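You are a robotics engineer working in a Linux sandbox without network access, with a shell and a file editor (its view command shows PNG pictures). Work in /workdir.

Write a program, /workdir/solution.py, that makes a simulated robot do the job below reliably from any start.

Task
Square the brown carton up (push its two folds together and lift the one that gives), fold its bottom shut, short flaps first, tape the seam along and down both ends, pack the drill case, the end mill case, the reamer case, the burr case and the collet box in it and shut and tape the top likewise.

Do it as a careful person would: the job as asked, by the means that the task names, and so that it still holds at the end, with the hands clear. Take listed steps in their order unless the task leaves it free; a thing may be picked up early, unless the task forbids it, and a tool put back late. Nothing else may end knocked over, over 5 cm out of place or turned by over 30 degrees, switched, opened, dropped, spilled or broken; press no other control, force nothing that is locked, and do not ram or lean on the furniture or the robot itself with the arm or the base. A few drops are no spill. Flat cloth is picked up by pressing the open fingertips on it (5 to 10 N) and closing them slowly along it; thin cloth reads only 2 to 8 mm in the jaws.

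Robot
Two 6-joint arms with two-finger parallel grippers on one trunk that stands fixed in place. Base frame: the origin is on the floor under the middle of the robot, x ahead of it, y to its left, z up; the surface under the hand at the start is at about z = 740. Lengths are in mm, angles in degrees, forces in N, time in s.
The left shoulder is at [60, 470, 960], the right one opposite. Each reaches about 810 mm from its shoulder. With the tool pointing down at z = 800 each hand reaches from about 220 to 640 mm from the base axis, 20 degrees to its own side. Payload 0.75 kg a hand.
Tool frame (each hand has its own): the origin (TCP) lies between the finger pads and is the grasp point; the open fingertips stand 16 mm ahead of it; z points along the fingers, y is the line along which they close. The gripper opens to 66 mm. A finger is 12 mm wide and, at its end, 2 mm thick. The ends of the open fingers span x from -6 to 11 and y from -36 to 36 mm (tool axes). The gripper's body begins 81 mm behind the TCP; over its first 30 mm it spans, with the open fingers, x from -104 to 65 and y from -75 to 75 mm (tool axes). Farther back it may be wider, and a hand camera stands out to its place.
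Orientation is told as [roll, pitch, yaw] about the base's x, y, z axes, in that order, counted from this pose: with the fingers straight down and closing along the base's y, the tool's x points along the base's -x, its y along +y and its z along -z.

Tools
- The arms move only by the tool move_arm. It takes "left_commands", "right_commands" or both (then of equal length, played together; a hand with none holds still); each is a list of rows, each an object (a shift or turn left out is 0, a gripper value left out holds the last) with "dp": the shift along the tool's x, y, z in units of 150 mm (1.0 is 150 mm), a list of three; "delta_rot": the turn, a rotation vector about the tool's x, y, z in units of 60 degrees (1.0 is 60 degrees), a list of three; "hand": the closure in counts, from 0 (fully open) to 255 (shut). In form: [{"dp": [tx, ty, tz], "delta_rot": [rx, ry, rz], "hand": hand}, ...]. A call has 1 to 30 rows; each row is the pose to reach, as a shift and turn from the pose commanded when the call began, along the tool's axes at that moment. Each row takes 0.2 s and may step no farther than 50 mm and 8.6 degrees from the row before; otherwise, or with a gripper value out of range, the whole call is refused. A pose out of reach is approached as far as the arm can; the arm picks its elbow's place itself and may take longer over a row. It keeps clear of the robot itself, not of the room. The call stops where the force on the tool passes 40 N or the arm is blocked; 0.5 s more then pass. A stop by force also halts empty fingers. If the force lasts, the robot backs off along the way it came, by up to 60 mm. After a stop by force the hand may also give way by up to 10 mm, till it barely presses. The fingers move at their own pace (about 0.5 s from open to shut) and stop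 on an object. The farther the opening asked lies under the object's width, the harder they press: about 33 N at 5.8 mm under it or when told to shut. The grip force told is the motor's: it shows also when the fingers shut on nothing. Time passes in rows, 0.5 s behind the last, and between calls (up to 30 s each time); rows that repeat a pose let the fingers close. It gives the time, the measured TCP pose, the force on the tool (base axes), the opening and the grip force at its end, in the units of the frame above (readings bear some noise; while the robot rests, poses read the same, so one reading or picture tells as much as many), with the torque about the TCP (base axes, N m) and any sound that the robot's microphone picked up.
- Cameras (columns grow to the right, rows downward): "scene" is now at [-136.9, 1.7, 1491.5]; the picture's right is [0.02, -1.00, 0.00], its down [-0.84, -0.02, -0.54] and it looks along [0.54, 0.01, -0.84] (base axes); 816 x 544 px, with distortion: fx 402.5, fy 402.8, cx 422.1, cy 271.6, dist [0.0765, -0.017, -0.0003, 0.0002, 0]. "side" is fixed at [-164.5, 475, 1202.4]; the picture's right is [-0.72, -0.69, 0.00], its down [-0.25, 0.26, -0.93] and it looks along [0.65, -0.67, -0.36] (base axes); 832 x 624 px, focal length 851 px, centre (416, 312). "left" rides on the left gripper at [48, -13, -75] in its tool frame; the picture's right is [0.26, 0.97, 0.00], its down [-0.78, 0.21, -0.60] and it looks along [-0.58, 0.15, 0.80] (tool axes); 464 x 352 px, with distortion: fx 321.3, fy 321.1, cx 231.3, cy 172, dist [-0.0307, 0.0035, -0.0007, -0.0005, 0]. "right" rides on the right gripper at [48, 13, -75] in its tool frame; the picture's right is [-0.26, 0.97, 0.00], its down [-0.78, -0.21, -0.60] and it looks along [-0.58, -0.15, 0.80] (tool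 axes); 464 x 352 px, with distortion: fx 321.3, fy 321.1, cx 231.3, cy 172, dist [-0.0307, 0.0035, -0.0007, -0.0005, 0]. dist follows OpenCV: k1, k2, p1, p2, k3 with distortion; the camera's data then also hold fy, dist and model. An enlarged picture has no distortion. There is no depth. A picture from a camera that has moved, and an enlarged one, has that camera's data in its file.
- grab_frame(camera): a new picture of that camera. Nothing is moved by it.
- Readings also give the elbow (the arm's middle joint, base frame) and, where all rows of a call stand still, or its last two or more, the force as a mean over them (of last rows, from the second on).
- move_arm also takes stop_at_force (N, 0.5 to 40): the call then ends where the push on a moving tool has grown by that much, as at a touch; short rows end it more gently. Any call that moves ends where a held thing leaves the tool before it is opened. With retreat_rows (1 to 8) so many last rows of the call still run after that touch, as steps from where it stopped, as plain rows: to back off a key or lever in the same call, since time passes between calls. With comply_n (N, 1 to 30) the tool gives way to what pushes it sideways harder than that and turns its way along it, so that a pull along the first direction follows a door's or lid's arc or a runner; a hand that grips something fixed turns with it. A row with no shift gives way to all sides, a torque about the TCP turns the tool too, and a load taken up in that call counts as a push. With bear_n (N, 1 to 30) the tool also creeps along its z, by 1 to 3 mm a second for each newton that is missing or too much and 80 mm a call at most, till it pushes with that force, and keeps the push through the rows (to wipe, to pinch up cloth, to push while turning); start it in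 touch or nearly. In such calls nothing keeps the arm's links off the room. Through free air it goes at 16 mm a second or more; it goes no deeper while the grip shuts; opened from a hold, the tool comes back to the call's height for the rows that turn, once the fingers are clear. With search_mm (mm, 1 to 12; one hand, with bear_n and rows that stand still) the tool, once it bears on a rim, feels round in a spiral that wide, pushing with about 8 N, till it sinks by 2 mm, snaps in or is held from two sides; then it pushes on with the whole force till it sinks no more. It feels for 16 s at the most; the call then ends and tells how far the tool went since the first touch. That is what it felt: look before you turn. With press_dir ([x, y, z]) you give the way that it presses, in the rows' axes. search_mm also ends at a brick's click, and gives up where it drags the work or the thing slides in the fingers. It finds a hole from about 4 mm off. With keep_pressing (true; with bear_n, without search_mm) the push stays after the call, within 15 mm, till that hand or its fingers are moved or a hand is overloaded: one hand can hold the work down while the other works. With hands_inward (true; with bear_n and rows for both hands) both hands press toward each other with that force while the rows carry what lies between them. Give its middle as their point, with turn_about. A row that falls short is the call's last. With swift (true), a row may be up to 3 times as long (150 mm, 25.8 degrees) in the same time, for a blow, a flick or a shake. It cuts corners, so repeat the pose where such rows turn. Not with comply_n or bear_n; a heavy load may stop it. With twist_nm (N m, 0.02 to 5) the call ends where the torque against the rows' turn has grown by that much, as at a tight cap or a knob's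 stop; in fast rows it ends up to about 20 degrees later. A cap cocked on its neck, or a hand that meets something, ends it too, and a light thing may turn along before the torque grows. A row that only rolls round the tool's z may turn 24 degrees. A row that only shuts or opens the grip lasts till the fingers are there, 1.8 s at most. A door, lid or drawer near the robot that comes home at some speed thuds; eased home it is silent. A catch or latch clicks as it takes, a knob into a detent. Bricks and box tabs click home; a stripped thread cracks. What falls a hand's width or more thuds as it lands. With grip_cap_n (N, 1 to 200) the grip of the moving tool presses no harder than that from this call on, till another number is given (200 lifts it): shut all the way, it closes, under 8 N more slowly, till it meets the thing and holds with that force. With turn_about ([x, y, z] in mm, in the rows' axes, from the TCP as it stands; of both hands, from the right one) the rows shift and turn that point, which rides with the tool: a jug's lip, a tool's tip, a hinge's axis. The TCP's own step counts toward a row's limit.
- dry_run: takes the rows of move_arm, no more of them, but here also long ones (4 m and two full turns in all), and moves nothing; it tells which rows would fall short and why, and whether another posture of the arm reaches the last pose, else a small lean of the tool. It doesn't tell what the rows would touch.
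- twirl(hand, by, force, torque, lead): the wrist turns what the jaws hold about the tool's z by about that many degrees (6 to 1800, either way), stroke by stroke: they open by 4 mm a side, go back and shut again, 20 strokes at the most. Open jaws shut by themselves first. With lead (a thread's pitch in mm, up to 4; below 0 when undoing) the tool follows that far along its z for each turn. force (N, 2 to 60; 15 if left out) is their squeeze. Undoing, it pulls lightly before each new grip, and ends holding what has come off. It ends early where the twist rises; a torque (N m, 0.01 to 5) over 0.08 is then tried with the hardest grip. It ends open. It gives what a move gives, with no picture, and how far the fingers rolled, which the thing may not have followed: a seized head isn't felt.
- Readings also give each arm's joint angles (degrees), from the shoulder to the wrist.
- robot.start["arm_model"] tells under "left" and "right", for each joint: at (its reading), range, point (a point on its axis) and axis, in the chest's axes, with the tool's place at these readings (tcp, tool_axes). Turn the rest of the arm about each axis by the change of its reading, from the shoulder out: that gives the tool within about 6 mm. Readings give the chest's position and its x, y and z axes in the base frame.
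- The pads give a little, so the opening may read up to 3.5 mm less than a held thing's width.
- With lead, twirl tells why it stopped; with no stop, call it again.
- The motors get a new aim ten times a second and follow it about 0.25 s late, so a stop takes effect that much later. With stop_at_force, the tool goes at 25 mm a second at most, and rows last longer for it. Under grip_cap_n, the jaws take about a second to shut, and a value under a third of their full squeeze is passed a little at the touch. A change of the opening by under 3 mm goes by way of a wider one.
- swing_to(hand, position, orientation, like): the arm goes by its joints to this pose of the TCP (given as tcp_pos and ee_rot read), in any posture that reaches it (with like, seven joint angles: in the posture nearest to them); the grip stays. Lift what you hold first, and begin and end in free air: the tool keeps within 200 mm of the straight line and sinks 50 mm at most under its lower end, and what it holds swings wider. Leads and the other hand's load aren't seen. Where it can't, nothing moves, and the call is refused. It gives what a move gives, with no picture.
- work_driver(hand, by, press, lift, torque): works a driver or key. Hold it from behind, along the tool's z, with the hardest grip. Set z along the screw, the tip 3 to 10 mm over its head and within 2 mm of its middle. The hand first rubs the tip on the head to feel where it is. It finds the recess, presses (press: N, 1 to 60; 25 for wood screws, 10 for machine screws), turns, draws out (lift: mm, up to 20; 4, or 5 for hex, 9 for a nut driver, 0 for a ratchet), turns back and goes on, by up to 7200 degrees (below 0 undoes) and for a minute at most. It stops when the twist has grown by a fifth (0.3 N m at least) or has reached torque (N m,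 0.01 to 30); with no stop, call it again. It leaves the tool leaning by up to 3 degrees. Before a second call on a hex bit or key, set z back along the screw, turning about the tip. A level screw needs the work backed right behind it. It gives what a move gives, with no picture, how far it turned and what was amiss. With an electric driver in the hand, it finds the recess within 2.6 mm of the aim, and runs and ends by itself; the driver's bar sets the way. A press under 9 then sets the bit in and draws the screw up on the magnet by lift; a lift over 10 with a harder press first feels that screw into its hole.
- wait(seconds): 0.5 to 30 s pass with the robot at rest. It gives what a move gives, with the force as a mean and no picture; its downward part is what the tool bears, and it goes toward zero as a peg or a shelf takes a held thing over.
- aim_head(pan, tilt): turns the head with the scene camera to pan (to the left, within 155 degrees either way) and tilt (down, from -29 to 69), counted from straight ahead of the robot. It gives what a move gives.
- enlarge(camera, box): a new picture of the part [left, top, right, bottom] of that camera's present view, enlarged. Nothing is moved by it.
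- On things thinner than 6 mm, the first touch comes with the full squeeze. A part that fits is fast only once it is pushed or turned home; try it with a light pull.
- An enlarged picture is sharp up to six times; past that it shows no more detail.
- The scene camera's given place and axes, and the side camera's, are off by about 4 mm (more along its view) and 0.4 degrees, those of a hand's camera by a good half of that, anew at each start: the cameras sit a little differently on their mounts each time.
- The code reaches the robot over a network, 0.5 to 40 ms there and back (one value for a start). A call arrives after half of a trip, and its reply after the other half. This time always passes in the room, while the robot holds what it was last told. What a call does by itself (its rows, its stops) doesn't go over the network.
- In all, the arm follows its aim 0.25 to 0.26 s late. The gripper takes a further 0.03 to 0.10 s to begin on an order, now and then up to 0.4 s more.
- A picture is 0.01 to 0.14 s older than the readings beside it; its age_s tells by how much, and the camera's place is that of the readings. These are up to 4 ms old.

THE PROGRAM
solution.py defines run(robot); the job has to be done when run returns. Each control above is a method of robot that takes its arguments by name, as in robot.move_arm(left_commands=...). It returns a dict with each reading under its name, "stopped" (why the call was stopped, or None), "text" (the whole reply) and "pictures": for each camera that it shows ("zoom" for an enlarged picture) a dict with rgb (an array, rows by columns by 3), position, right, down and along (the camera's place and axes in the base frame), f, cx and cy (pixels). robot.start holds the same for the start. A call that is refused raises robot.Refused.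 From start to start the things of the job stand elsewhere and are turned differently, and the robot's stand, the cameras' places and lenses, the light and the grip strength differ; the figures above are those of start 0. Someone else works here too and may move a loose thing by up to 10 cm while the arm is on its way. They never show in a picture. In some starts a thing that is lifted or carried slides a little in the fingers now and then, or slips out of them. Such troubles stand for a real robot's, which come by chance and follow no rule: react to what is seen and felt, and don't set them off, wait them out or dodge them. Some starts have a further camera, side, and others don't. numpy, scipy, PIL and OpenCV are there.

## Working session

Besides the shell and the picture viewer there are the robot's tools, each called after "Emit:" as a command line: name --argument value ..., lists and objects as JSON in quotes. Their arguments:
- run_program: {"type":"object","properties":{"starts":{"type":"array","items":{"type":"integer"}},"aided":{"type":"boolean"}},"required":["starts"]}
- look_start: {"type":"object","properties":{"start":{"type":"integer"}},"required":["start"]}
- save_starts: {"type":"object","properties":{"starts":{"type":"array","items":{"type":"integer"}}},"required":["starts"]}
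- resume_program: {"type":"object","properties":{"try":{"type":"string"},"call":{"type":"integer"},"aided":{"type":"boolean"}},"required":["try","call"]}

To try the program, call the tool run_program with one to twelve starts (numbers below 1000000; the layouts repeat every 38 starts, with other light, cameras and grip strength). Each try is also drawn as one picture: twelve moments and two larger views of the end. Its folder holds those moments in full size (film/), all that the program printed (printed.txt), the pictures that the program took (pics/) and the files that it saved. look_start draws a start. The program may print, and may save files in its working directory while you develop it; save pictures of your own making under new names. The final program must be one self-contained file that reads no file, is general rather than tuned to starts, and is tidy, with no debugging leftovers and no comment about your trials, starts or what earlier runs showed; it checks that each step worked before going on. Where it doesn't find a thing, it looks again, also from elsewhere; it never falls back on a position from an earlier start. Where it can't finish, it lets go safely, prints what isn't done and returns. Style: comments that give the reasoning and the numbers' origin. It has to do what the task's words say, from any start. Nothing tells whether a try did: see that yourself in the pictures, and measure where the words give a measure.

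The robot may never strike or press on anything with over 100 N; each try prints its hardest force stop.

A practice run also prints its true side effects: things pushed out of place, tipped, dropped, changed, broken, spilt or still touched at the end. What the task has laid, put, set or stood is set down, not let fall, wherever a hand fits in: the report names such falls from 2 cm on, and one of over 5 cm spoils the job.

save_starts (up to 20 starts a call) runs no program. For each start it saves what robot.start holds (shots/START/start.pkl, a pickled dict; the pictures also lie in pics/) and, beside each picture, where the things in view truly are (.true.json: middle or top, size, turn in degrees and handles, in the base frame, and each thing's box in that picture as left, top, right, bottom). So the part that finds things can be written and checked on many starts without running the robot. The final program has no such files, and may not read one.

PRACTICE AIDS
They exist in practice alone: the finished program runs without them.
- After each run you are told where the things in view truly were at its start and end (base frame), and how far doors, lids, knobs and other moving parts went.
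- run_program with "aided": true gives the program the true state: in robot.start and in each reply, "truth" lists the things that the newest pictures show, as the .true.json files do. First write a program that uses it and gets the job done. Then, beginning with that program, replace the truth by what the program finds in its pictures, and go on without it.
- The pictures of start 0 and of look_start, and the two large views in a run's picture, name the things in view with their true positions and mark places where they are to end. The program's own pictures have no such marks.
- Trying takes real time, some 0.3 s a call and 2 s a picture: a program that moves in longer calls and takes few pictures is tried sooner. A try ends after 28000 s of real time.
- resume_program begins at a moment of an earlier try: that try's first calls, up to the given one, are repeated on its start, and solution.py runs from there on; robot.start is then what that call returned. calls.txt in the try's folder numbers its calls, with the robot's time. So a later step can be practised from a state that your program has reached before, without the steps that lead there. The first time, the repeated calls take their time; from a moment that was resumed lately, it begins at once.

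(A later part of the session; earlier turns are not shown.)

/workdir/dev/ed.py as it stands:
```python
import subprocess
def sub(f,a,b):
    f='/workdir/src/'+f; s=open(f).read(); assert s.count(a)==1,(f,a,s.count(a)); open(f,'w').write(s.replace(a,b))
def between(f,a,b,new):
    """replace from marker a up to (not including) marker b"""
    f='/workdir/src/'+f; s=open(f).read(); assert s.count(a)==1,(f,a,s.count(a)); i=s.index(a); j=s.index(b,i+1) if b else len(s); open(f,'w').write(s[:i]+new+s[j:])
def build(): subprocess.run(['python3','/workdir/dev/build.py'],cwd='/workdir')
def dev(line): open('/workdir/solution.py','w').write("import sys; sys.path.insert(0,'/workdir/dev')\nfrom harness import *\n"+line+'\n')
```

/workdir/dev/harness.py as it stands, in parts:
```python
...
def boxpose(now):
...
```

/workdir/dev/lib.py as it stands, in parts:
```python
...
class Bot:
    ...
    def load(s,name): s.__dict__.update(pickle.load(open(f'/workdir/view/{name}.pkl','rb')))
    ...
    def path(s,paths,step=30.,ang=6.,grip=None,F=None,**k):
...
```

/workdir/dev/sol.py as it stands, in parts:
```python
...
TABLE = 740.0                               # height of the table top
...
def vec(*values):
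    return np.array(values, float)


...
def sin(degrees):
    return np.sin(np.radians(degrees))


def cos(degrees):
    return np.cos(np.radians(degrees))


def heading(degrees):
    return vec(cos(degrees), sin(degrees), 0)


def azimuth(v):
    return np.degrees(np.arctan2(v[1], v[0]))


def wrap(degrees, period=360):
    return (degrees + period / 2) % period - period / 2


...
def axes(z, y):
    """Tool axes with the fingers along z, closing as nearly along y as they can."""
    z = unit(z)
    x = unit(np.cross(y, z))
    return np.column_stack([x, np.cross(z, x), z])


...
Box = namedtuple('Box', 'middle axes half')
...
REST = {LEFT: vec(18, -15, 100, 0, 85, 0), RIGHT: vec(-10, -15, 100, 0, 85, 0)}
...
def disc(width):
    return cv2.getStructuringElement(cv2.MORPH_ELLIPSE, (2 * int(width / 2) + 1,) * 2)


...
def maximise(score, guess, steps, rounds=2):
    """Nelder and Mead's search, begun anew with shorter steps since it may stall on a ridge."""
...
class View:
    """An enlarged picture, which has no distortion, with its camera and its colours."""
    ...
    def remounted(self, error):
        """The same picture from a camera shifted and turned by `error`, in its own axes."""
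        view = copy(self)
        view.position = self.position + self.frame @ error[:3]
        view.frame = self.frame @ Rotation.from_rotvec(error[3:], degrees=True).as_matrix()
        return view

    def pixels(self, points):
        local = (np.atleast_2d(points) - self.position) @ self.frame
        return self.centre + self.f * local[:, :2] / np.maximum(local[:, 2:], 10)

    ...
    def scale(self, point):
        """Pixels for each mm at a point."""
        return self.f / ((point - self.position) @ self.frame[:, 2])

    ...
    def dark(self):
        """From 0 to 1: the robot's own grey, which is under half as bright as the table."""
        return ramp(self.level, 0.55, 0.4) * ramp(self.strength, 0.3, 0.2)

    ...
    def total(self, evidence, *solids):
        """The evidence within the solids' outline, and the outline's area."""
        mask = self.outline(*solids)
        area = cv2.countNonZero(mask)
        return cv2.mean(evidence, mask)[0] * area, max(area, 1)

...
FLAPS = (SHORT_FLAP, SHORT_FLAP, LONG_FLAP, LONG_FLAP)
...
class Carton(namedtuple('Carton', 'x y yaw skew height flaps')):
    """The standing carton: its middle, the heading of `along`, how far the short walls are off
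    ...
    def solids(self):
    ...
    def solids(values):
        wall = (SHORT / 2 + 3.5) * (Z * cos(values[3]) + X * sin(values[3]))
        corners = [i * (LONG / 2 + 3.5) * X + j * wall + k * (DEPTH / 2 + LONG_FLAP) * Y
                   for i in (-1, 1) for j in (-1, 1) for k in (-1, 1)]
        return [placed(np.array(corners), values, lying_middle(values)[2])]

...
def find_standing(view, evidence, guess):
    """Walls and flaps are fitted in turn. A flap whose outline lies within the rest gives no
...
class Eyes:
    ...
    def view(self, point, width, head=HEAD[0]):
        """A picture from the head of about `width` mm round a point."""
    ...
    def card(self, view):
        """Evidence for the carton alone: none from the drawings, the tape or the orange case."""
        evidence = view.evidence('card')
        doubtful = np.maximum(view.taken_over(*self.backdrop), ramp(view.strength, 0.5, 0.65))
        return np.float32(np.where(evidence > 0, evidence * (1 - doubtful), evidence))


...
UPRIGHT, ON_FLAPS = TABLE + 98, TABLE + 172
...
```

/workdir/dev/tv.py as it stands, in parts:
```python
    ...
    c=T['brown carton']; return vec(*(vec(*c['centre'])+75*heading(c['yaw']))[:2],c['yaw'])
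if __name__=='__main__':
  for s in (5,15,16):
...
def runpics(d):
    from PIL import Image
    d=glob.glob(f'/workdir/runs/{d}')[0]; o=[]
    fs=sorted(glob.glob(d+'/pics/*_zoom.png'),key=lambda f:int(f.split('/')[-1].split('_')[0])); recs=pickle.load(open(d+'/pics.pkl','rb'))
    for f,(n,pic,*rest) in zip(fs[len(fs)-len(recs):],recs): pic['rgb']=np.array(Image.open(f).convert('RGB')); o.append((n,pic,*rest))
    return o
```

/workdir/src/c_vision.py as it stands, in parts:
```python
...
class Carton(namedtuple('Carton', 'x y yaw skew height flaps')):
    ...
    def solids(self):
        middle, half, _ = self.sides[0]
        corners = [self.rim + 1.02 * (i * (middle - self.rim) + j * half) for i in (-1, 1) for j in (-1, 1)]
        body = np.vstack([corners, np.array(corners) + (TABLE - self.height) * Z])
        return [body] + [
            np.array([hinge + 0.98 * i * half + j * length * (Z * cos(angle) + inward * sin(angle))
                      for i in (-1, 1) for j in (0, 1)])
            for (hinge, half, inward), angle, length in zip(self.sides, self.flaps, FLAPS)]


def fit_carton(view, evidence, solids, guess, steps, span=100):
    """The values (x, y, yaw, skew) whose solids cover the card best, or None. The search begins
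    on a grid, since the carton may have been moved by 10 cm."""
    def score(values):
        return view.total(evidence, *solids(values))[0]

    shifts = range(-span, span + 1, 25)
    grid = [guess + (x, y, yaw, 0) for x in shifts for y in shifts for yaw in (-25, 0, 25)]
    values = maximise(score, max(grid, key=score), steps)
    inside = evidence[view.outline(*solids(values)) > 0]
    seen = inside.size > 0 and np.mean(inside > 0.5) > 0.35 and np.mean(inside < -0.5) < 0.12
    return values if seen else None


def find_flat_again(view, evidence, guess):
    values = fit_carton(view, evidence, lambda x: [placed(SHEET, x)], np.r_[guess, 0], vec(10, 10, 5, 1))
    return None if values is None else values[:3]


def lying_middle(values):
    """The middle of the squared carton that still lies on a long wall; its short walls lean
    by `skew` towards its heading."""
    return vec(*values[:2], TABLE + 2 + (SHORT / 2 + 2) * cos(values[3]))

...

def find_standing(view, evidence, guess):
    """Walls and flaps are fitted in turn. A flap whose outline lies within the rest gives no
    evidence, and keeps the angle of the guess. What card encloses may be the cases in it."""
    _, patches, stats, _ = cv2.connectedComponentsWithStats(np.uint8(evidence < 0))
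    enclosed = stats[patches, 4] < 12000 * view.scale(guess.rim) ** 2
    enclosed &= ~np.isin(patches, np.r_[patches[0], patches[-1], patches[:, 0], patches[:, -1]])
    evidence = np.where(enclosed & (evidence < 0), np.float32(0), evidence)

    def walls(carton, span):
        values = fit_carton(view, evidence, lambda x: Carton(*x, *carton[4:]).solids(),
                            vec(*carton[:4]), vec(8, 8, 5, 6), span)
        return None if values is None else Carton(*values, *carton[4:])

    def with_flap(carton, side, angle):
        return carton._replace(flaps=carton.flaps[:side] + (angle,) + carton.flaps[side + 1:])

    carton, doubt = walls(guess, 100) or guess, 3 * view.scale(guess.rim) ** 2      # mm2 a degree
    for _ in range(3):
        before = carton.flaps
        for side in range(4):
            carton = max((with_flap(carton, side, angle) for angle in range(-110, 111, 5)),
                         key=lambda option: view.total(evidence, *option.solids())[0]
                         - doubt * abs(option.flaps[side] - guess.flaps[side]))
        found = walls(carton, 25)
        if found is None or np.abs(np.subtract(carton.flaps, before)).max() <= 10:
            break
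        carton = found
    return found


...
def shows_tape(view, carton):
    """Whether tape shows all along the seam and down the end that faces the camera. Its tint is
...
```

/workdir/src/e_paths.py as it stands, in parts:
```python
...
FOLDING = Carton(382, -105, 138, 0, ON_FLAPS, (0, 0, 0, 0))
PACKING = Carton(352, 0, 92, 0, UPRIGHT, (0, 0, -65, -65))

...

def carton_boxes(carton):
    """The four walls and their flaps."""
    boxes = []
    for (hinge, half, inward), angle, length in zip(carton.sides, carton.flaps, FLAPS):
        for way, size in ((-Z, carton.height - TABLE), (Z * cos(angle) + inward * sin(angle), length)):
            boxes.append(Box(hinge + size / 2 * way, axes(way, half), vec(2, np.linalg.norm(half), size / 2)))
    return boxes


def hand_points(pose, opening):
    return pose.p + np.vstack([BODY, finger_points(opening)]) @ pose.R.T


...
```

```bash
cd /workdir/dev; cat > ds.py <<'E'
"""collect standing-carton pictures with truth"""
from tv import *
from harness import boxpose
import os
def collect(runs):
    out=[]
    for run in runs:
        cks=sorted(glob.glob(f'/workdir/runs/{run}/ck*.pkl'))
        if not cks: continue
        job=pickle.load(open(cks[-1],'rb'))[2]; T={}; last=None; recs=runpics(run)
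        for i,(n,pic,now,q) in enumerate(recs):
            T.update(now); b=boxpose(now)
            if pic['position'][2]<1350: continue
            rest=q and all(np.abs(q[h][1:3]-REST[h][1:3]).max()<6 for h in HANDS)
            if not b and rest:
                # the truth of the next picture that has one, if nothing was touched meanwhile
                for m,_,now2,q2 in recs[i+1:i+4]:
                    if m-n<7 and boxpose(now2): b=boxpose(now2); T.update(now2); break
            if not b or abs(b[1][2,1])<.98: continue
            up=b[1][2,1]>0; end='top' if up else 'bottom'; yaw=azimuth(b[1][:,0]); flip=not 30<yaw%360<210; yaw=yaw+180*flip
            names=['left','right'] if flip else ['right','left']
            nearfront=(-b[1][:,2])@heading(yaw+90)>0; names+=['front','back'] if nearfront else ['back','front']
            fl=tuple(T.get(f'brown carton {w} {end} flap',{}).get('now',0) for w in names)
            d=b[1]@vec(cos(b[2]),0,sin(b[2])); skew=wrap(azimuth(d)-yaw-90,180)
            c=Carton(*b[0][:2],yaw%360,skew,UPRIGHT if b[0][2]<820 else ON_FLAPS,fl)
            v=View(pic,job.eyes.white).remounted(job.eyes.mounting); w=v.shape[1]/v.scale(c.rim)
            if not 450<w<640 or np.abs(v.pixels(c.rim-40*Z)[0]-vec(*v.shape[::-1])/2).max()>110: continue
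            key=(tuple(np.round(c[:3])),tuple(np.round(fl)),rest)
            if key==last: continue
            last=key; out.append((run,n,rest,c,pic,v,job.eyes.card(v)))
    return out
if __name__=='__main__':
    D=collect([os.path.basename(d) for d in sorted(glob.glob('/workdir/runs/06[17]_*')+glob.glob('/workdir/runs/07[012]_*'))]); print(len(D))
    pickle.dump(D,open('/tmp/ds.pkl','wb'))
E
python3 ds.py; cat > ev.py <<'E'
from tv import *
from multiprocessing import Pool
D=pickle.load(open('/tmp/ds.pkl','rb'))
def one(i):
    run,n,rest,c,pic,v,e=D[i]; rng=np.random.default_rng(i)
    fl=tuple(90 if a>88 else 70 if a>50 else -65 if a<-45 else 0 for a in c.flaps)
    g=Carton(c.x+rng.normal()*8,c.y+rng.normal()*8,c.yaw+rng.normal()*3,0,c.height,fl); t=time.time(); f=find_standing(v,e,g)
    return f,time.time()-t
if __name__=='__main__':
    I=[i for i in range(len(D)) if len(sys.argv)<2 or eval(sys.argv[1],dict(zip('run n rest c'.split(),D[i])))]
    R=Pool(2).map(one,I); pickle.dump(dict(zip(I,R)),open('/tmp/ev.pkl','wb'))
    for i,(f,t) in zip(I,R):
        run,n,rest,c=D[i][:4]
        print(i,run[:3]+run[9:],n,'R' if rest else 'h',int(c.height),int(c.yaw),np.int32(c.flaps),'err',f and np.subtract(f[:4],c[:4]),f and np.int32(np.subtract(f.flaps,c.flaps)),'%.1f'%t)
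E
python3 ev.py rest | tr -s ' '
```

```text
124
2 06134 505 R 838 140 [129 86 -68 -63] err [-0.2 -2.7 -1.6 -0.1] [-39 -16 3 -1] 1.3
6 0670 176 R 912 141 [0 0 0 0] err [ 0.7 1.6 0.6 -1.4] [0 0 0 0] 1.2
9 0670 193 R 912 123 [ 66 3 -15 -1] err [ 0.5 1.4 0.6 -1.9] [3 1 0 1] 2.0
12 0670 207 R 912 125 [ 66 4 -16 -1] err [-2.8 3. 0.4 -3.3] [ 3 -4 1 1] 2.2
15 06720 145 R 912 140 [0 0 0 0] err [ 4.5 -5.6 0.6 -2.3] [0 0 0 0] 1.6
17 06720 166 R 912 140 [ 0 99 -1 -1] err [ 3.7 -4.8 0.5 -2.2] [ 0 -9 -3 1] 1.5
20 06720 239 R 912 148 [92 91 90 90] err [ 1.2 -4.5 -0.1 -4.5] [-2 3 0 0] 1.5
23 06720 315 R 912 148 [92 91 90 90] err [ 0.9 -4.5 0. -4.4] [-2 3 0 0] 1.4
24 06720 323 R 912 148 [92 91 90 90] err [ 1.9 -5.2 0.2 -3.6] [-2 3 0 0] 1.6
26 06720 392 R 912 148 [92 91 90 90] err [ 1.6 -4.7 -0.1 -4.4] [-2 3 0 0] 1.1
28 06720 411 R 838 92 [0 0 2 0] err [ 3.6 -5.7 -1.1 1.2] [ 0 0 -2 0] 1.6
30 06720 432 R 838 91 [ 0 0 -69 -68] err [-2.9 -5. -0.4 -0.1] [0 0 4 8] 1.6
32 06720 455 R 838 91 [ 0 0 -69 -68] err [-2.9 -5. -0.4 -0.1] [0 0 4 8] 1.7
34 06720 470 R 838 91 [ 0 0 -69 -68] err [-2.8 -5.3 -0.4 0.1] [0 0 4 8] 1.7
36 06720 491 R 838 91 [ 0 0 -69 -68] err [-2.8 -5. -0.3 -0.1] [0 0 4 8] 1.5
38 06720 511 R 838 91 [ 0 0 -69 -68] err [-2.9 -5.2 -0.4 -0.1] [0 0 4 8] 1.5
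41 06720 551 R 838 91 [ -1 0 -69 -68] err [-2.5 -4.4 -0.2 -0.2] [1 0 4 8] 1.5
44 06720 590 R 838 91 [ 1 0 -69 -68] err [-2.4 -6.2 -0.2 -0.1] [-1 0 4 8] 1.6
47 0700 175 R 912 142 [0 0 0 0] err [ 0.6 1.9 0.5 -1.4] [0 0 0 0] 1.8
49 0700 191 R 912 140 [0 0 0 0] err [ 0.5 1.6 0.7 -2.2] [0 0 0 0] 1.7
51 0700 205 R 912 138 [ 0 100 -1 -1] err [ 1.4 1.9 1.2 -1.8] [ 0 -10 -3 1] 1.7
57 0710 191 R 912 140 [0 0 0 0] err [ 0.7 1.8 0.9 -1.9] [0 0 0 0] 1.6
59 0710 205 R 912 139 [ 0 98 -1 -1] err [ 1.1 2.2 0.8 -1.6] [ 0 -8 -3 1] 1.5
63 0710 318 R 912 146 [91 92 90 90] err [-1.5 1.9 1.2 -3.2] [-1 2 0 0] 1.4
64 07239 150 R 912 139 [0 0 0 0] err [ 2.7 -3. -0.4 -1.7] [0 0 0 0] 1.5
66 07239 166 R 912 139 [0 0 0 0] err [ 1.8 -3.5 -0.3 -1.8] [0 0 0 0] 1.4
68 07239 180 R 912 139 [ 0 102 -1 -1] err [ 1.5 -2.4 -0.4 -1.7] [ 0 -12 1 1] 1.1
71 07239 253 R 912 146 [92 91 90 90] err [-0.3 -2.1 -0.2 -3.6] [-2 -1 0 0] 1.5
73 07239 272 R 838 92 [0 0 0 0] err [ 2.1 -2.6 -1.1 1.2] [0 0 0 0] 1.6
75 07239 293 R 838 91 [ 0 0 -72 -69] err [-6.3 -2.1 0.2 -0.8] [0 0 7 9] 1.6
77 07239 310 R 838 91 [ 0 0 -72 -69] err [-6. -2.1 0.4 -1.4] [0 0 7 9] 1.6
78 07240 194 R 912 137 [0 0 0 0] err [ 6. 1.1 0.6 -1. ] [0 0 0 0] 1.3
80 07240 212 R 912 138 [104 105 0 -1] err [ 5.5 1.4 0.6 -0.5] [-14 -15 0 1] 1.2
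83 07240 289 R 912 143 [94 94 90 90] err [ 3.2 1.9 0.3 -2.5] [-4 -4 0 0] 1.4
87 07240 354 R 912 142 [94 93 90 90] err [ 3. 2. 0.5 -2.3] [-4 -3 0 0] 1.5
90 07240 425 R 912 142 [94 93 90 90] err [ 3. 2.1 0.5 -2.7] [-4 -3 0 0] 1.6
91 07261 177 R 912 141 [0 0 0 0] err [ 0.6 -2.3 -0. -0.6] [0 0 0 0] 1.9
93 07261 193 R 912 138 [0 0 0 0] err [ 0.3 -2.3 0.2 -1.1] [0 0 0 0] 1.5
95 07261 207 R 912 138 [ 0 102 -1 -1] err [ 0.3 -2. 0.8 -1.1] [ 0 -12 -3 1] 1.4
98 07261 281 R 912 147 [92 92 90 90] err [-2.2 -2.6 0.4 -1.9] [-2 2 0 0] 1.4
100 07261 300 R 838 91 [0 0 1 0] err [-2.1 -1.4 -1.7 2.4] [ 0 0 -1 0] 1.4
102 07261 321 R 838 89 [ 0 0 -74 -68] err [-14.1 -1.7 -0. -0.2] [ 0 0 9 18] 2.3
104 07261 344 R 838 89 [ 0 0 -74 -68] err [-13.9 -1.9 -0. -0.9] [ 0 0 9 18] 1.8
106 07261 390 R 838 89 [ 0 0 -74 -68] err [-8.8 -1.3 -0.1 -0.1] [ 0 0 4 13] 2.1
108 07261 405 R 838 89 [ 1 0 -74 -68] err [-14.3 -2.4 -0.2 -0.1] [-1 0 9 18] 2.4
110 07261 432 R 838 89 [ 1 0 -74 -68] err [-13.7 -2.7 0.1 -0.2] [-1 0 9 18] 2.4
112 07261 455 R 838 89 [ 1 0 -74 -68] err [-14. -2.7 -0. -0.2] [-1 0 9 18] 2.4
114 07261 470 R 838 137 [ 1 0 -74 -68] err [-2.8 -3.7 -0.9 1.1] [-1 0 4 3] 1.5
117 07261 484 R 838 137 [115 5 -74 -68] err [-3.1 -3.3 -1.1 1.2] [-25 0 4 8] 1.5
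119 07261 500 R 838 136 [ 66 11 -74 -68] err [-5.5 -2.6 -0.7 -0.3] [ 3 -6 4 8] 1.4
122 07261 530 R 838 138 [ 85 11 -18 -16] err [-0.6 0.3 0.3 -1.8] [-15 -1 23 6] 1.6
```

```bash
cd /workdir/dev; cat > ev2.py <<'E'
from tv import *
from multiprocessing import Pool
from scipy.ndimage import map_coordinates
D=pickle.load(open('/tmp/ds.pkl','rb'))
def panels(c):
    out=[]
    for (hinge,half,inward),angle,length in zip(c.sides,c.flaps,FLAPS):
        for way,k in (((TABLE-c.height)*Z,1),(length*(Z*cos(angle)+inward*sin(angle)),0.98)):
            out.append((hinge-k*half,2*k*half,way))
    return np.array(out)
S=np.linspace(.08,.92,10)[:,None]
def edges(c):
    """points on the panels' edges, and the ways in which these run"""
    o,a,b=panels(c).transpose(1,0,2)[:,:,None]
    P=np.concatenate([o+S*a,o+b+S*a,o+S*b,o+a+S*b],1); W=np.concatenate([w+0*S for w in (a,a,b,b)],1)
    return P.reshape(-1,3),W.reshape(-1,3)
def in_sight(view,c,P):
    seen=np.ones(len(P),bool); ray=view.position-P; ray/=np.linalg.norm(ray,axis=1)[:,None]
    for o,a,b in panels(c):
        n=np.cross(a,b); t=((o-P)@n)/(ray@n); H=P+t[:,None]*ray-o
        seen&=~((t>6)&(np.abs(H@a/(a@a)-.5)<.52)&(np.abs(H@b/(b@b)-.5)<.52))
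    return seen
def refine(view,evidence,c,k=1):
    sc=view.scale(c.rim); free=[i for i in range(4) if c.flaps[i]<80]
    def of(x):
        f=np.array(c.flaps,float); f[free]=x[4:]; return Carton(*x[:4],c.height,tuple(f))
    x=np.r_[c[:4],np.array(c.flaps)[free]]
    for blur in (3.5,1.5):
        gy,gx=np.gradient(cv2.GaussianBlur(np.log(view.level),(0,0),blur*sc)); g=np.dstack([gx,gy])*blur*sc*2.5
        g*=(1-cv2.dilate(view.dark(),disc(4*blur*sc)))[...,None]
        seen=in_sight(view,of(x),edges(of(x))[0])
        def score(x):
            P,W=(a[seen] for a in edges(of(x))); p=view.pixels(P); w=view.pixels(P+W/100)-p
            G=cv2.remap(np.float32(g),np.float32(p)[None],None,cv2.INTER_LINEAR)[0]
            return np.tanh(np.abs(G[:,0]*w[:,1]-G[:,1]*w[:,0])*100/np.linalg.norm(w,axis=1).clip(1e-6)/100/.3)@np.linalg.norm(w,axis=1)*10/sc*k+view.total(evidence,*of(x).solids())[0]/sc**2/4
        g=np.float32(g)
        x=maximise(score,x,np.r_[4,4,2,2,[6]*len(free)],1)
    return of(x)
def one(i):
    run,n,rest,c,pic,v,e=D[i]; f=E[i][0]; t=time.time()
    return (refine(v,e,f) if f else None),time.time()-t
E=pickle.load(open('/tmp/ev.pkl','rb'))
if __name__=='__main__':
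    I=[i for i in E if i not in (32,34,36,38,41,77,104,24,23,57,59,87,108,110)]
    R=Pool(2).map(one,I)
    for i,(f,t) in zip(I,R):
        run,n,rest,c=D[i][:4]
        print(i,run[:3]+run[9:],n,'R' if rest else 'h',int(c.height),int(c.yaw),np.int32(c.flaps),'was',np.subtract(E[i][0][:4],c[:4]),'err',f and np.subtract(f[:4],c[:4]),f and np.int32(np.subtract(f.flaps,c.flaps)),'%.1f'%t)
E
python3 ev2.py | tr -s ' '
```

```text
2 06134 505 R 838 140 [129 86 -68 -63] was [-0.2 -2.7 -1.6 -0.1] err [ 0.7 0.3 -1.6 1.2] [-39 -8 0 -1] 1.1
6 0670 176 R 912 141 [0 0 0 0] was [ 0.7 1.6 0.6 -1.4] err [1.2 1.6 1.1 0.3] [ 0 0 -2 0] 0.9
9 0670 193 R 912 123 [ 66 3 -15 -1] was [ 0.5 1.4 0.6 -1.9] err [-1.5 1.3 1.9 -1.1] [7 0 0 0] 1.0
12 0670 207 R 912 125 [ 66 4 -16 -1] was [-2.8 3. 0.4 -3.3] err [-4.2 2.2 1.4 -1.5] [12 -1 0 -1] 1.1
15 06720 145 R 912 140 [0 0 0 0] was [ 4.5 -5.6 0.6 -2.3] err [ 6.2 -6.2 0.3 -0. ] [ 0 0 -2 0] 0.9
17 06720 166 R 912 140 [ 0 99 -1 -1] was [ 3.7 -4.8 0.5 -2.2] err [ 0.8 -4.5 0.4 -1.1] [ 8 -9 1 0] 1.0
20 06720 239 R 912 148 [92 91 90 90] was [ 1.2 -4.5 -0.1 -4.5] err [ 2.3 -4.8 -0.7 -2.5] [-2 3 0 0] 0.4
26 06720 392 R 912 148 [92 91 90 90] was [ 1.6 -4.7 -0.1 -4.4] err [ 2.3 -4.6 -0.7 -2.4] [-2 3 0 0] 0.3
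28 06720 411 R 838 92 [0 0 2 0] was [ 3.6 -5.7 -1.1 1.2] err [ 4.5 -5.7 -1.3 1.5] [0 0 0 1] 0.9
30 06720 432 R 838 91 [ 0 0 -69 -68] was [-2.9 -5. -0.4 -0.1] err [-0.2 -4.3 -0.3 0.7] [0 0 5 4] 1.1
44 06720 590 R 838 91 [ 1 0 -69 -68] was [-2.4 -6.2 -0.2 -0.1] err [ 0.9 -7.1 0.3 0.4] [0 3 4 4] 1.0
47 0700 175 R 912 142 [0 0 0 0] was [ 0.6 1.9 0.5 -1.4] err [1.1 1.4 1. 0.2] [ 0 0 -1 0] 0.8
49 0700 191 R 912 140 [0 0 0 0] was [ 0.5 1.6 0.7 -2.2] err [ 0.2 1.6 1.2 -0.5] [ 0 0 -1 0] 0.9
51 0700 205 R 912 138 [ 0 100 -1 -1] was [ 1.4 1.9 1.2 -1.8] err [-4.2 2.5 0.8 -1.3] [ 9 -10 0 -1] 0.9
63 0710 318 R 912 146 [91 92 90 90] was [-1.5 1.9 1.2 -3.2] err [1.1 0.4 1.2 0.2] [-1 2 0 0] 0.5
64 07239 150 R 912 139 [0 0 0 0] was [ 2.7 -3. -0.4 -1.7] err [ 1.4 -3.3 0.4 0.2] [ 2 0 -1 0] 0.8
66 07239 166 R 912 139 [0 0 0 0] was [ 1.8 -3.5 -0.3 -1.8] err [ 1.4 -4. 0.2 -0. ] [ 1 0 -1 0] 0.9
68 07239 180 R 912 139 [ 0 102 -1 -1] was [ 1.5 -2.4 -0.4 -1.7] err [-2.4 -2.9 0.1 -1.3] [ 16 -12 0 -1] 0.8
71 07239 253 R 912 146 [92 91 90 90] was [-0.3 -2.1 -0.2 -3.6] err [ 0.2 -2.4 -0.8 -2.5] [-2 -1 0 0] 0.4
73 07239 272 R 838 92 [0 0 0 0] was [ 2.1 -2.6 -1.1 1.2] err [ 2.3 -2.8 -1.1 1.1] [0 0 1 0] 0.9
75 07239 293 R 838 91 [ 0 0 -72 -69] was [-6.3 -2.1 0.2 -0.8] err [ 0.9 -2.3 -0.4 0.1] [1 0 2 0] 1.5
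78 07240 194 R 912 137 [0 0 0 0] was [ 6. 1.1 0.6 -1. ] err [3.9 1. 1. 0.3] [ 0 -2 0 -1] 1.0
80 07240 212 R 912 138 [104 105 0 -1] was [ 5.5 1.4 0.6 -0.5] err [2.8 2.2 0.2 0. ] [-14 -15 1 0] 0.6
83 07240 289 R 912 143 [94 94 90 90] was [ 3.2 1.9 0.3 -2.5] err [2.1 1.5 0.7 0.7] [-4 -4 0 0] 0.4
90 07240 425 R 912 142 [94 93 90 90] was [ 3. 2.1 0.5 -2.7] err [ 3.7 0.3 0.8 -1.1] [-4 -3 0 0] 0.4
91 07261 177 R 912 141 [0 0 0 0] was [ 0.6 -2.3 -0. -0.6] err [ 0.1 -2. 0.3 0.5] [ 0 0 -1 0] 1.0
93 07261 193 R 912 138 [0 0 0 0] was [ 0.3 -2.3 0.2 -1.1] err [ 0.5 -2.4 0.6 0.5] [-1 0 -1 0] 0.9
95 07261 207 R 912 138 [ 0 102 -1 -1] was [ 0.3 -2. 0.8 -1.1] err [-4.6 -1.6 0.4 -1.1] [ 14 -12 1 -2] 0.9
98 07261 281 R 912 147 [92 92 90 90] was [-2.2 -2.6 0.4 -1.9] err [-0.3 -2.8 0.3 1.3] [-2 2 0 0] 0.3
100 07261 300 R 838 91 [0 0 1 0] was [-2.1 -1.4 -1.7 2.4] err [-1.4 -1.7 -1.5 2.3] [0 0 0 0] 0.9
102 07261 321 R 838 89 [ 0 0 -74 -68] was [-14.1 -1.7 -0. -0.2] err [-2.4 -2.2 0. -0.2] [-1 0 -1 0] 2.0
106 07261 390 R 838 89 [ 0 0 -74 -68] was [-8.8 -1.3 -0.1 -0.1] err [-0.8 -1.7 0.1 -0.4] [-1 0 -3 -1] 1.5
112 07261 455 R 838 89 [ 1 0 -74 -68] was [-14. -2.7 -0. -0.2] err [-2. -1.8 0.3 -1. ] [1 0 0 0] 1.7
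114 07261 470 R 838 137 [ 1 0 -74 -68] was [-2.8 -3.7 -0.9 1.1] err [-1. -1.5 -1.2 2.3] [ 3 -1 0 0] 0.9
117 07261 484 R 838 137 [115 5 -74 -68] was [-3.1 -3.3 -1.1 1.2] err [-2.1 -0. -1.5 1.6] [-25 -2 0 0] 0.9
119 07261 500 R 838 136 [ 66 11 -74 -68] was [-5.5 -2.6 -0.7 -0.3] err [-2.6 -0.5 -1.1 1.6] [ 6 -1 0 0] 1.0
122 07261 530 R 838 138 [ 85 11 -18 -16] was [-0.6 0.3 0.3 -1.8] err [-2. 0.2 0.2 -1.5] [-15 -1 34 0] 0.9
```

```bash
cd /workdir/dev; python3 - <<'E'
from ed import *
sub('c_vision.py','''            for (hinge, half, inward), angle, length in zip(self.sides, self.flaps, FLAPS)]

''','''            for (hinge, half, inward), angle, length in zip(self.sides, self.flaps, FLAPS)]

    def panels(self):
        """The four walls and their flaps, each as a corner and the two edges that leave it."""
        return np.array([(hinge - half, 2 * half, way)
                         for (hinge, half, inward), angle, length in zip(self.sides, self.flaps, FLAPS)
                         for way in ((TABLE - self.height) * Z, length * (Z * cos(angle) + inward * sin(angle)))])

    def edges(self):
        """Ten pieces of each panel's edges: their middles, and their lengths as vectors."""
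        corner, a, b = self.panels().transpose(1, 0, 2)[:, :, None]
        shares = np.linspace(0.08, 0.92, 10)[:, None]
        lines = ((corner, a), (corner + b, a), (corner, b), (corner + a, b))
        return (np.hstack([start + shares * way for start, way in lines]).reshape(-1, 3),
                np.hstack([way / 10 + 0 * shares for _, way in lines]).reshape(-1, 3))

    def hides(self, points, eye):
        rays = (eye - points) / np.linalg.norm(eye - points, axis=1)[:, None]
        hidden = np.zeros(len(points), bool)
        for corner, a, b in self.panels():
            distances = (corner - points) @ np.cross(a, b) / (rays @ np.cross(a, b))
            hits = (points + distances[:, None] * rays - corner) @ np.column_stack([a / (a @ a), b / (b @ b)])
            hidden |= (distances > 6) & (np.abs(hits - 0.5).max(1) < 0.52)
        return hidden

''')
sub('c_vision.py','''def find_standing(view''','''def fit_edges(view, evidence, carton):
    """Draw the carton's edges onto the picture's, first coarsely. The outline alone cannot tell
    a carton that stands nearer from one whose flaps are spread wider."""
    scale, free = view.scale(carton.rim), np.less(carton.flaps, 80)

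    def changed(values):
        flaps = vec(*carton.flaps)
        flaps[free] = values[4:]
        return Carton(*values[:4], carton.height, tuple(flaps))

    def score(values):
        middles, pieces = (part[seen] for part in changed(values).edges())
        pixels = view.pixels(middles)
        runs = view.pixels(middles + pieces) - pixels
        lengths = np.linalg.norm(runs, axis=1) + 1e-6
        steps = cv2.remap(slopes, np.float32(pixels)[None], None, cv2.INTER_LINEAR)[0]
        contrast = np.abs(steps[:, 0] * runs[:, 1] - steps[:, 1] * runs[:, 0]) / lengths
        # A clear edge counts as much as a strip of card 4 mm wide.
        return 4 * scale * np.tanh(contrast / 0.3) @ lengths + view.total(evidence, *changed(values).solids())[0]

    values = np.r_[carton[:4], vec(*carton.flaps)[free]]
    seen = ~carton.hides(carton.edges()[0], view.position)
    for blur in (3.5 * scale, 1.5 * scale):
        slopes = np.dstack(np.gradient(cv2.GaussianBlur(np.log(view.level), (0, 0), blur))[::-1])
        slopes = np.float32(2.5 * blur * slopes * (1 - cv2.dilate(view.dark(), disc(4 * blur)))[..., None])
        values = maximise(score, values, np.r_[4, 4, 2, 2, [6] * free.sum()], 1)
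    return changed(values)


def find_standing(view''')
sub('c_vision.py','''        carton = found
    return found
''','''        carton = found
    return found and fit_edges(view, evidence, found)
''')
between('e_paths.py','def carton_boxes(carton):','def hand_points','''def carton_boxes(carton):
    return [Box(corner + (a + b) / 2, axes(b, a), vec(4, np.linalg.norm(a), np.linalg.norm(b)) / 2)
            for corner, a, b in carton.panels()]


''')
sub('e_paths.py','(0, 0, -65, -65))','(0, 0, -70, -70))')
build()
E
cat > tt.py <<'E'
from tv import *
from harness import boxpose
for run,n in (('072_start40',290),('072_start40',426),('072_start39',254),('072_start61',282),('071_start0',319),('067_start20',240),('067_start20',316),('067_start20',393)):
    job=pickle.load(open(f'/workdir/runs/{run}/ck3.pkl','rb'))[2]; R={r[0]:r for r in runpics(run)}
    V=lambda k:View(R[k][1],job.eyes.white).remounted(job.eyes.mounting)
    v=V(n-1); c=find_standing(v,job.eyes.card(v),FOLDING._replace(yaw=145,flaps=(90,)*4)); v=V(n)
    def m(a,point,way,w=11):
        return np.divide(*v.total(a,np.array([point+w*i*c.across+3*j*way for i in(-1,1) for j in(-1,1)])))
    P=[(c.rim+104*c.along-d*Z,Z) for d in (12,22,32,42,52,62)]; T=[(c.rim+a*c.along+2*Z,c.along) for a in range(-90,91,10)]
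    print(run,n,'top %.2f'%min(m(v.strength,*p)/m(v.strength,p[0]+50*c.across,p[1]) for p in T),shows_tape(v,c))
    for name,a in (('str',v.strength),('hue',v.hue),('lev',v.level)):
        print('  ',name,' | '.join('%.2f %.2f %.2f'%tuple(m(a,p+k*c.across,w) for k in(-48,0,48)) if name!='hue' else '%.0f %.0f %.0f'%tuple(m(a,p+k*c.across,w) for k in(-48,0,48)) for p,w in P))
E
python3 tt.py
```

```text
072_start40 290 top 2.60 False
   str 0.41 0.43 0.39 | 0.42 0.42 0.40 | 0.42 0.41 0.40 | 0.42 0.41 0.40 | 0.41 0.40 0.40 | 0.40 0.44 0.40
   hue 58 48 58 | 58 49 58 | 58 48 57 | 58 47 57 | 57 47 57 | 58 56 57
   lev 0.42 0.49 0.39 | 0.41 0.50 0.40 | 0.42 0.50 0.40 | 0.42 0.51 0.40 | 0.43 0.51 0.40 | 0.42 0.45 0.41
072_start40 426 top 2.61 False
   str 0.41 0.40 0.40 | 0.42 0.40 0.40 | 0.42 0.39 0.40 | 0.42 0.38 0.40 | 0.42 0.38 0.40 | 0.41 0.42 0.41
   hue 58 47 59 | 58 47 57 | 58 47 57 | 58 47 57 | 58 46 57 | 59 58 58
   lev 0.42 0.50 0.39 | 0.41 0.51 0.39 | 0.42 0.51 0.40 | 0.42 0.52 0.40 | 0.43 0.52 0.40 | 0.43 0.42 0.41
072_start39 254 top 2.60 True
   str 0.34 0.53 0.34 | 0.35 0.52 0.34 | 0.35 0.50 0.34 | 0.35 0.50 0.34 | 0.35 0.49 0.34 | 0.35 0.35 0.36
   hue 54 52 54 | 54 52 53 | 54 50 53 | 55 50 53 | 53 50 53 | 54 55 57
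   lev 0.53 0.60 0.52 | 0.53 0.61 0.52 | 0.53 0.61 0.51 | 0.53 0.61 0.51 | 0.53 0.61 0.51 | 0.53 0.53 0.50
072_start61 282 top 2.57 True
   str 0.35 0.70 0.32 | 0.36 0.64 0.34 | 0.36 0.61 0.34 | 0.35 0.59 0.34 | 0.35 0.57 0.34 | 0.35 0.57 0.34
   hue 54 58 53 | 54 56 55 | 54 55 54 | 54 54 53 | 54 53 53 | 55 54 54
   lev 0.62 0.66 0.64 | 0.60 0.66 0.60 | 0.59 0.67 0.60 | 0.59 0.67 0.59 | 0.59 0.67 0.59 | 0.59 0.65 0.59Traceback (most recent call last):
  File "/workdir/dev/tt.py", line 4, in <module>
    job=pickle.load(open(f'/workdir/runs/{run}/ck3.pkl','rb'))[2]; R={r[0]:r for r in runpics(run)}
                    ~~~~^^^^^^^^^^^^^^^^^^^^^^^^^^^^^^^^^^^^^
FileNotFoundError: [Errno 2] No such file or directory: '/workdir/runs/071_start0/ck3.pkl'
```

```bash
cd /workdir; ls; ls dev src; wc -l src/*.py; cat solution.py | tail -5
```

```text
dev
pics
runs
shots
solution.py
src
start0
tools
view
dev:
__pycache__
build.py
col.py
ds.py
ed.py
ev.py
ev2.py
fake.py
harness.py
job.py
kin.py
l.sh
lib.py
ortho.py
p.py
plan.py
q.py
q.sh
sheet.py
sol.py
t1.py
t10.py
t11.py
t12.py
t2.py
t20.py
t21.py
t22.py
t23.py
t3.py
t4.py
t5.py
t6.py
t7.py
t8.py
t9.py
te.py
tg.py
tg2.py
tg3.py
tgr.py
tt.py
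tv.py
vis.py
x1.py

src:
a_model.py
b_arms.py
c_vision.py
d_eyes.py
e_paths.py
f_plan.py
g_job.py
   229 src/a_model.py
   271 src/b_arms.py
   505 src/c_vision.py
   113 src/d_eyes.py
   235 src/e_paths.py
   129 src/f_plan.py
   581 src/g_job.py
  2063 total
import sys; sys.path.insert(0,'/workdir/dev')
from harness import *
run=staged('072_start61/ck11.pkl',12,within('fold_short_flaps',stop=True),0)
```

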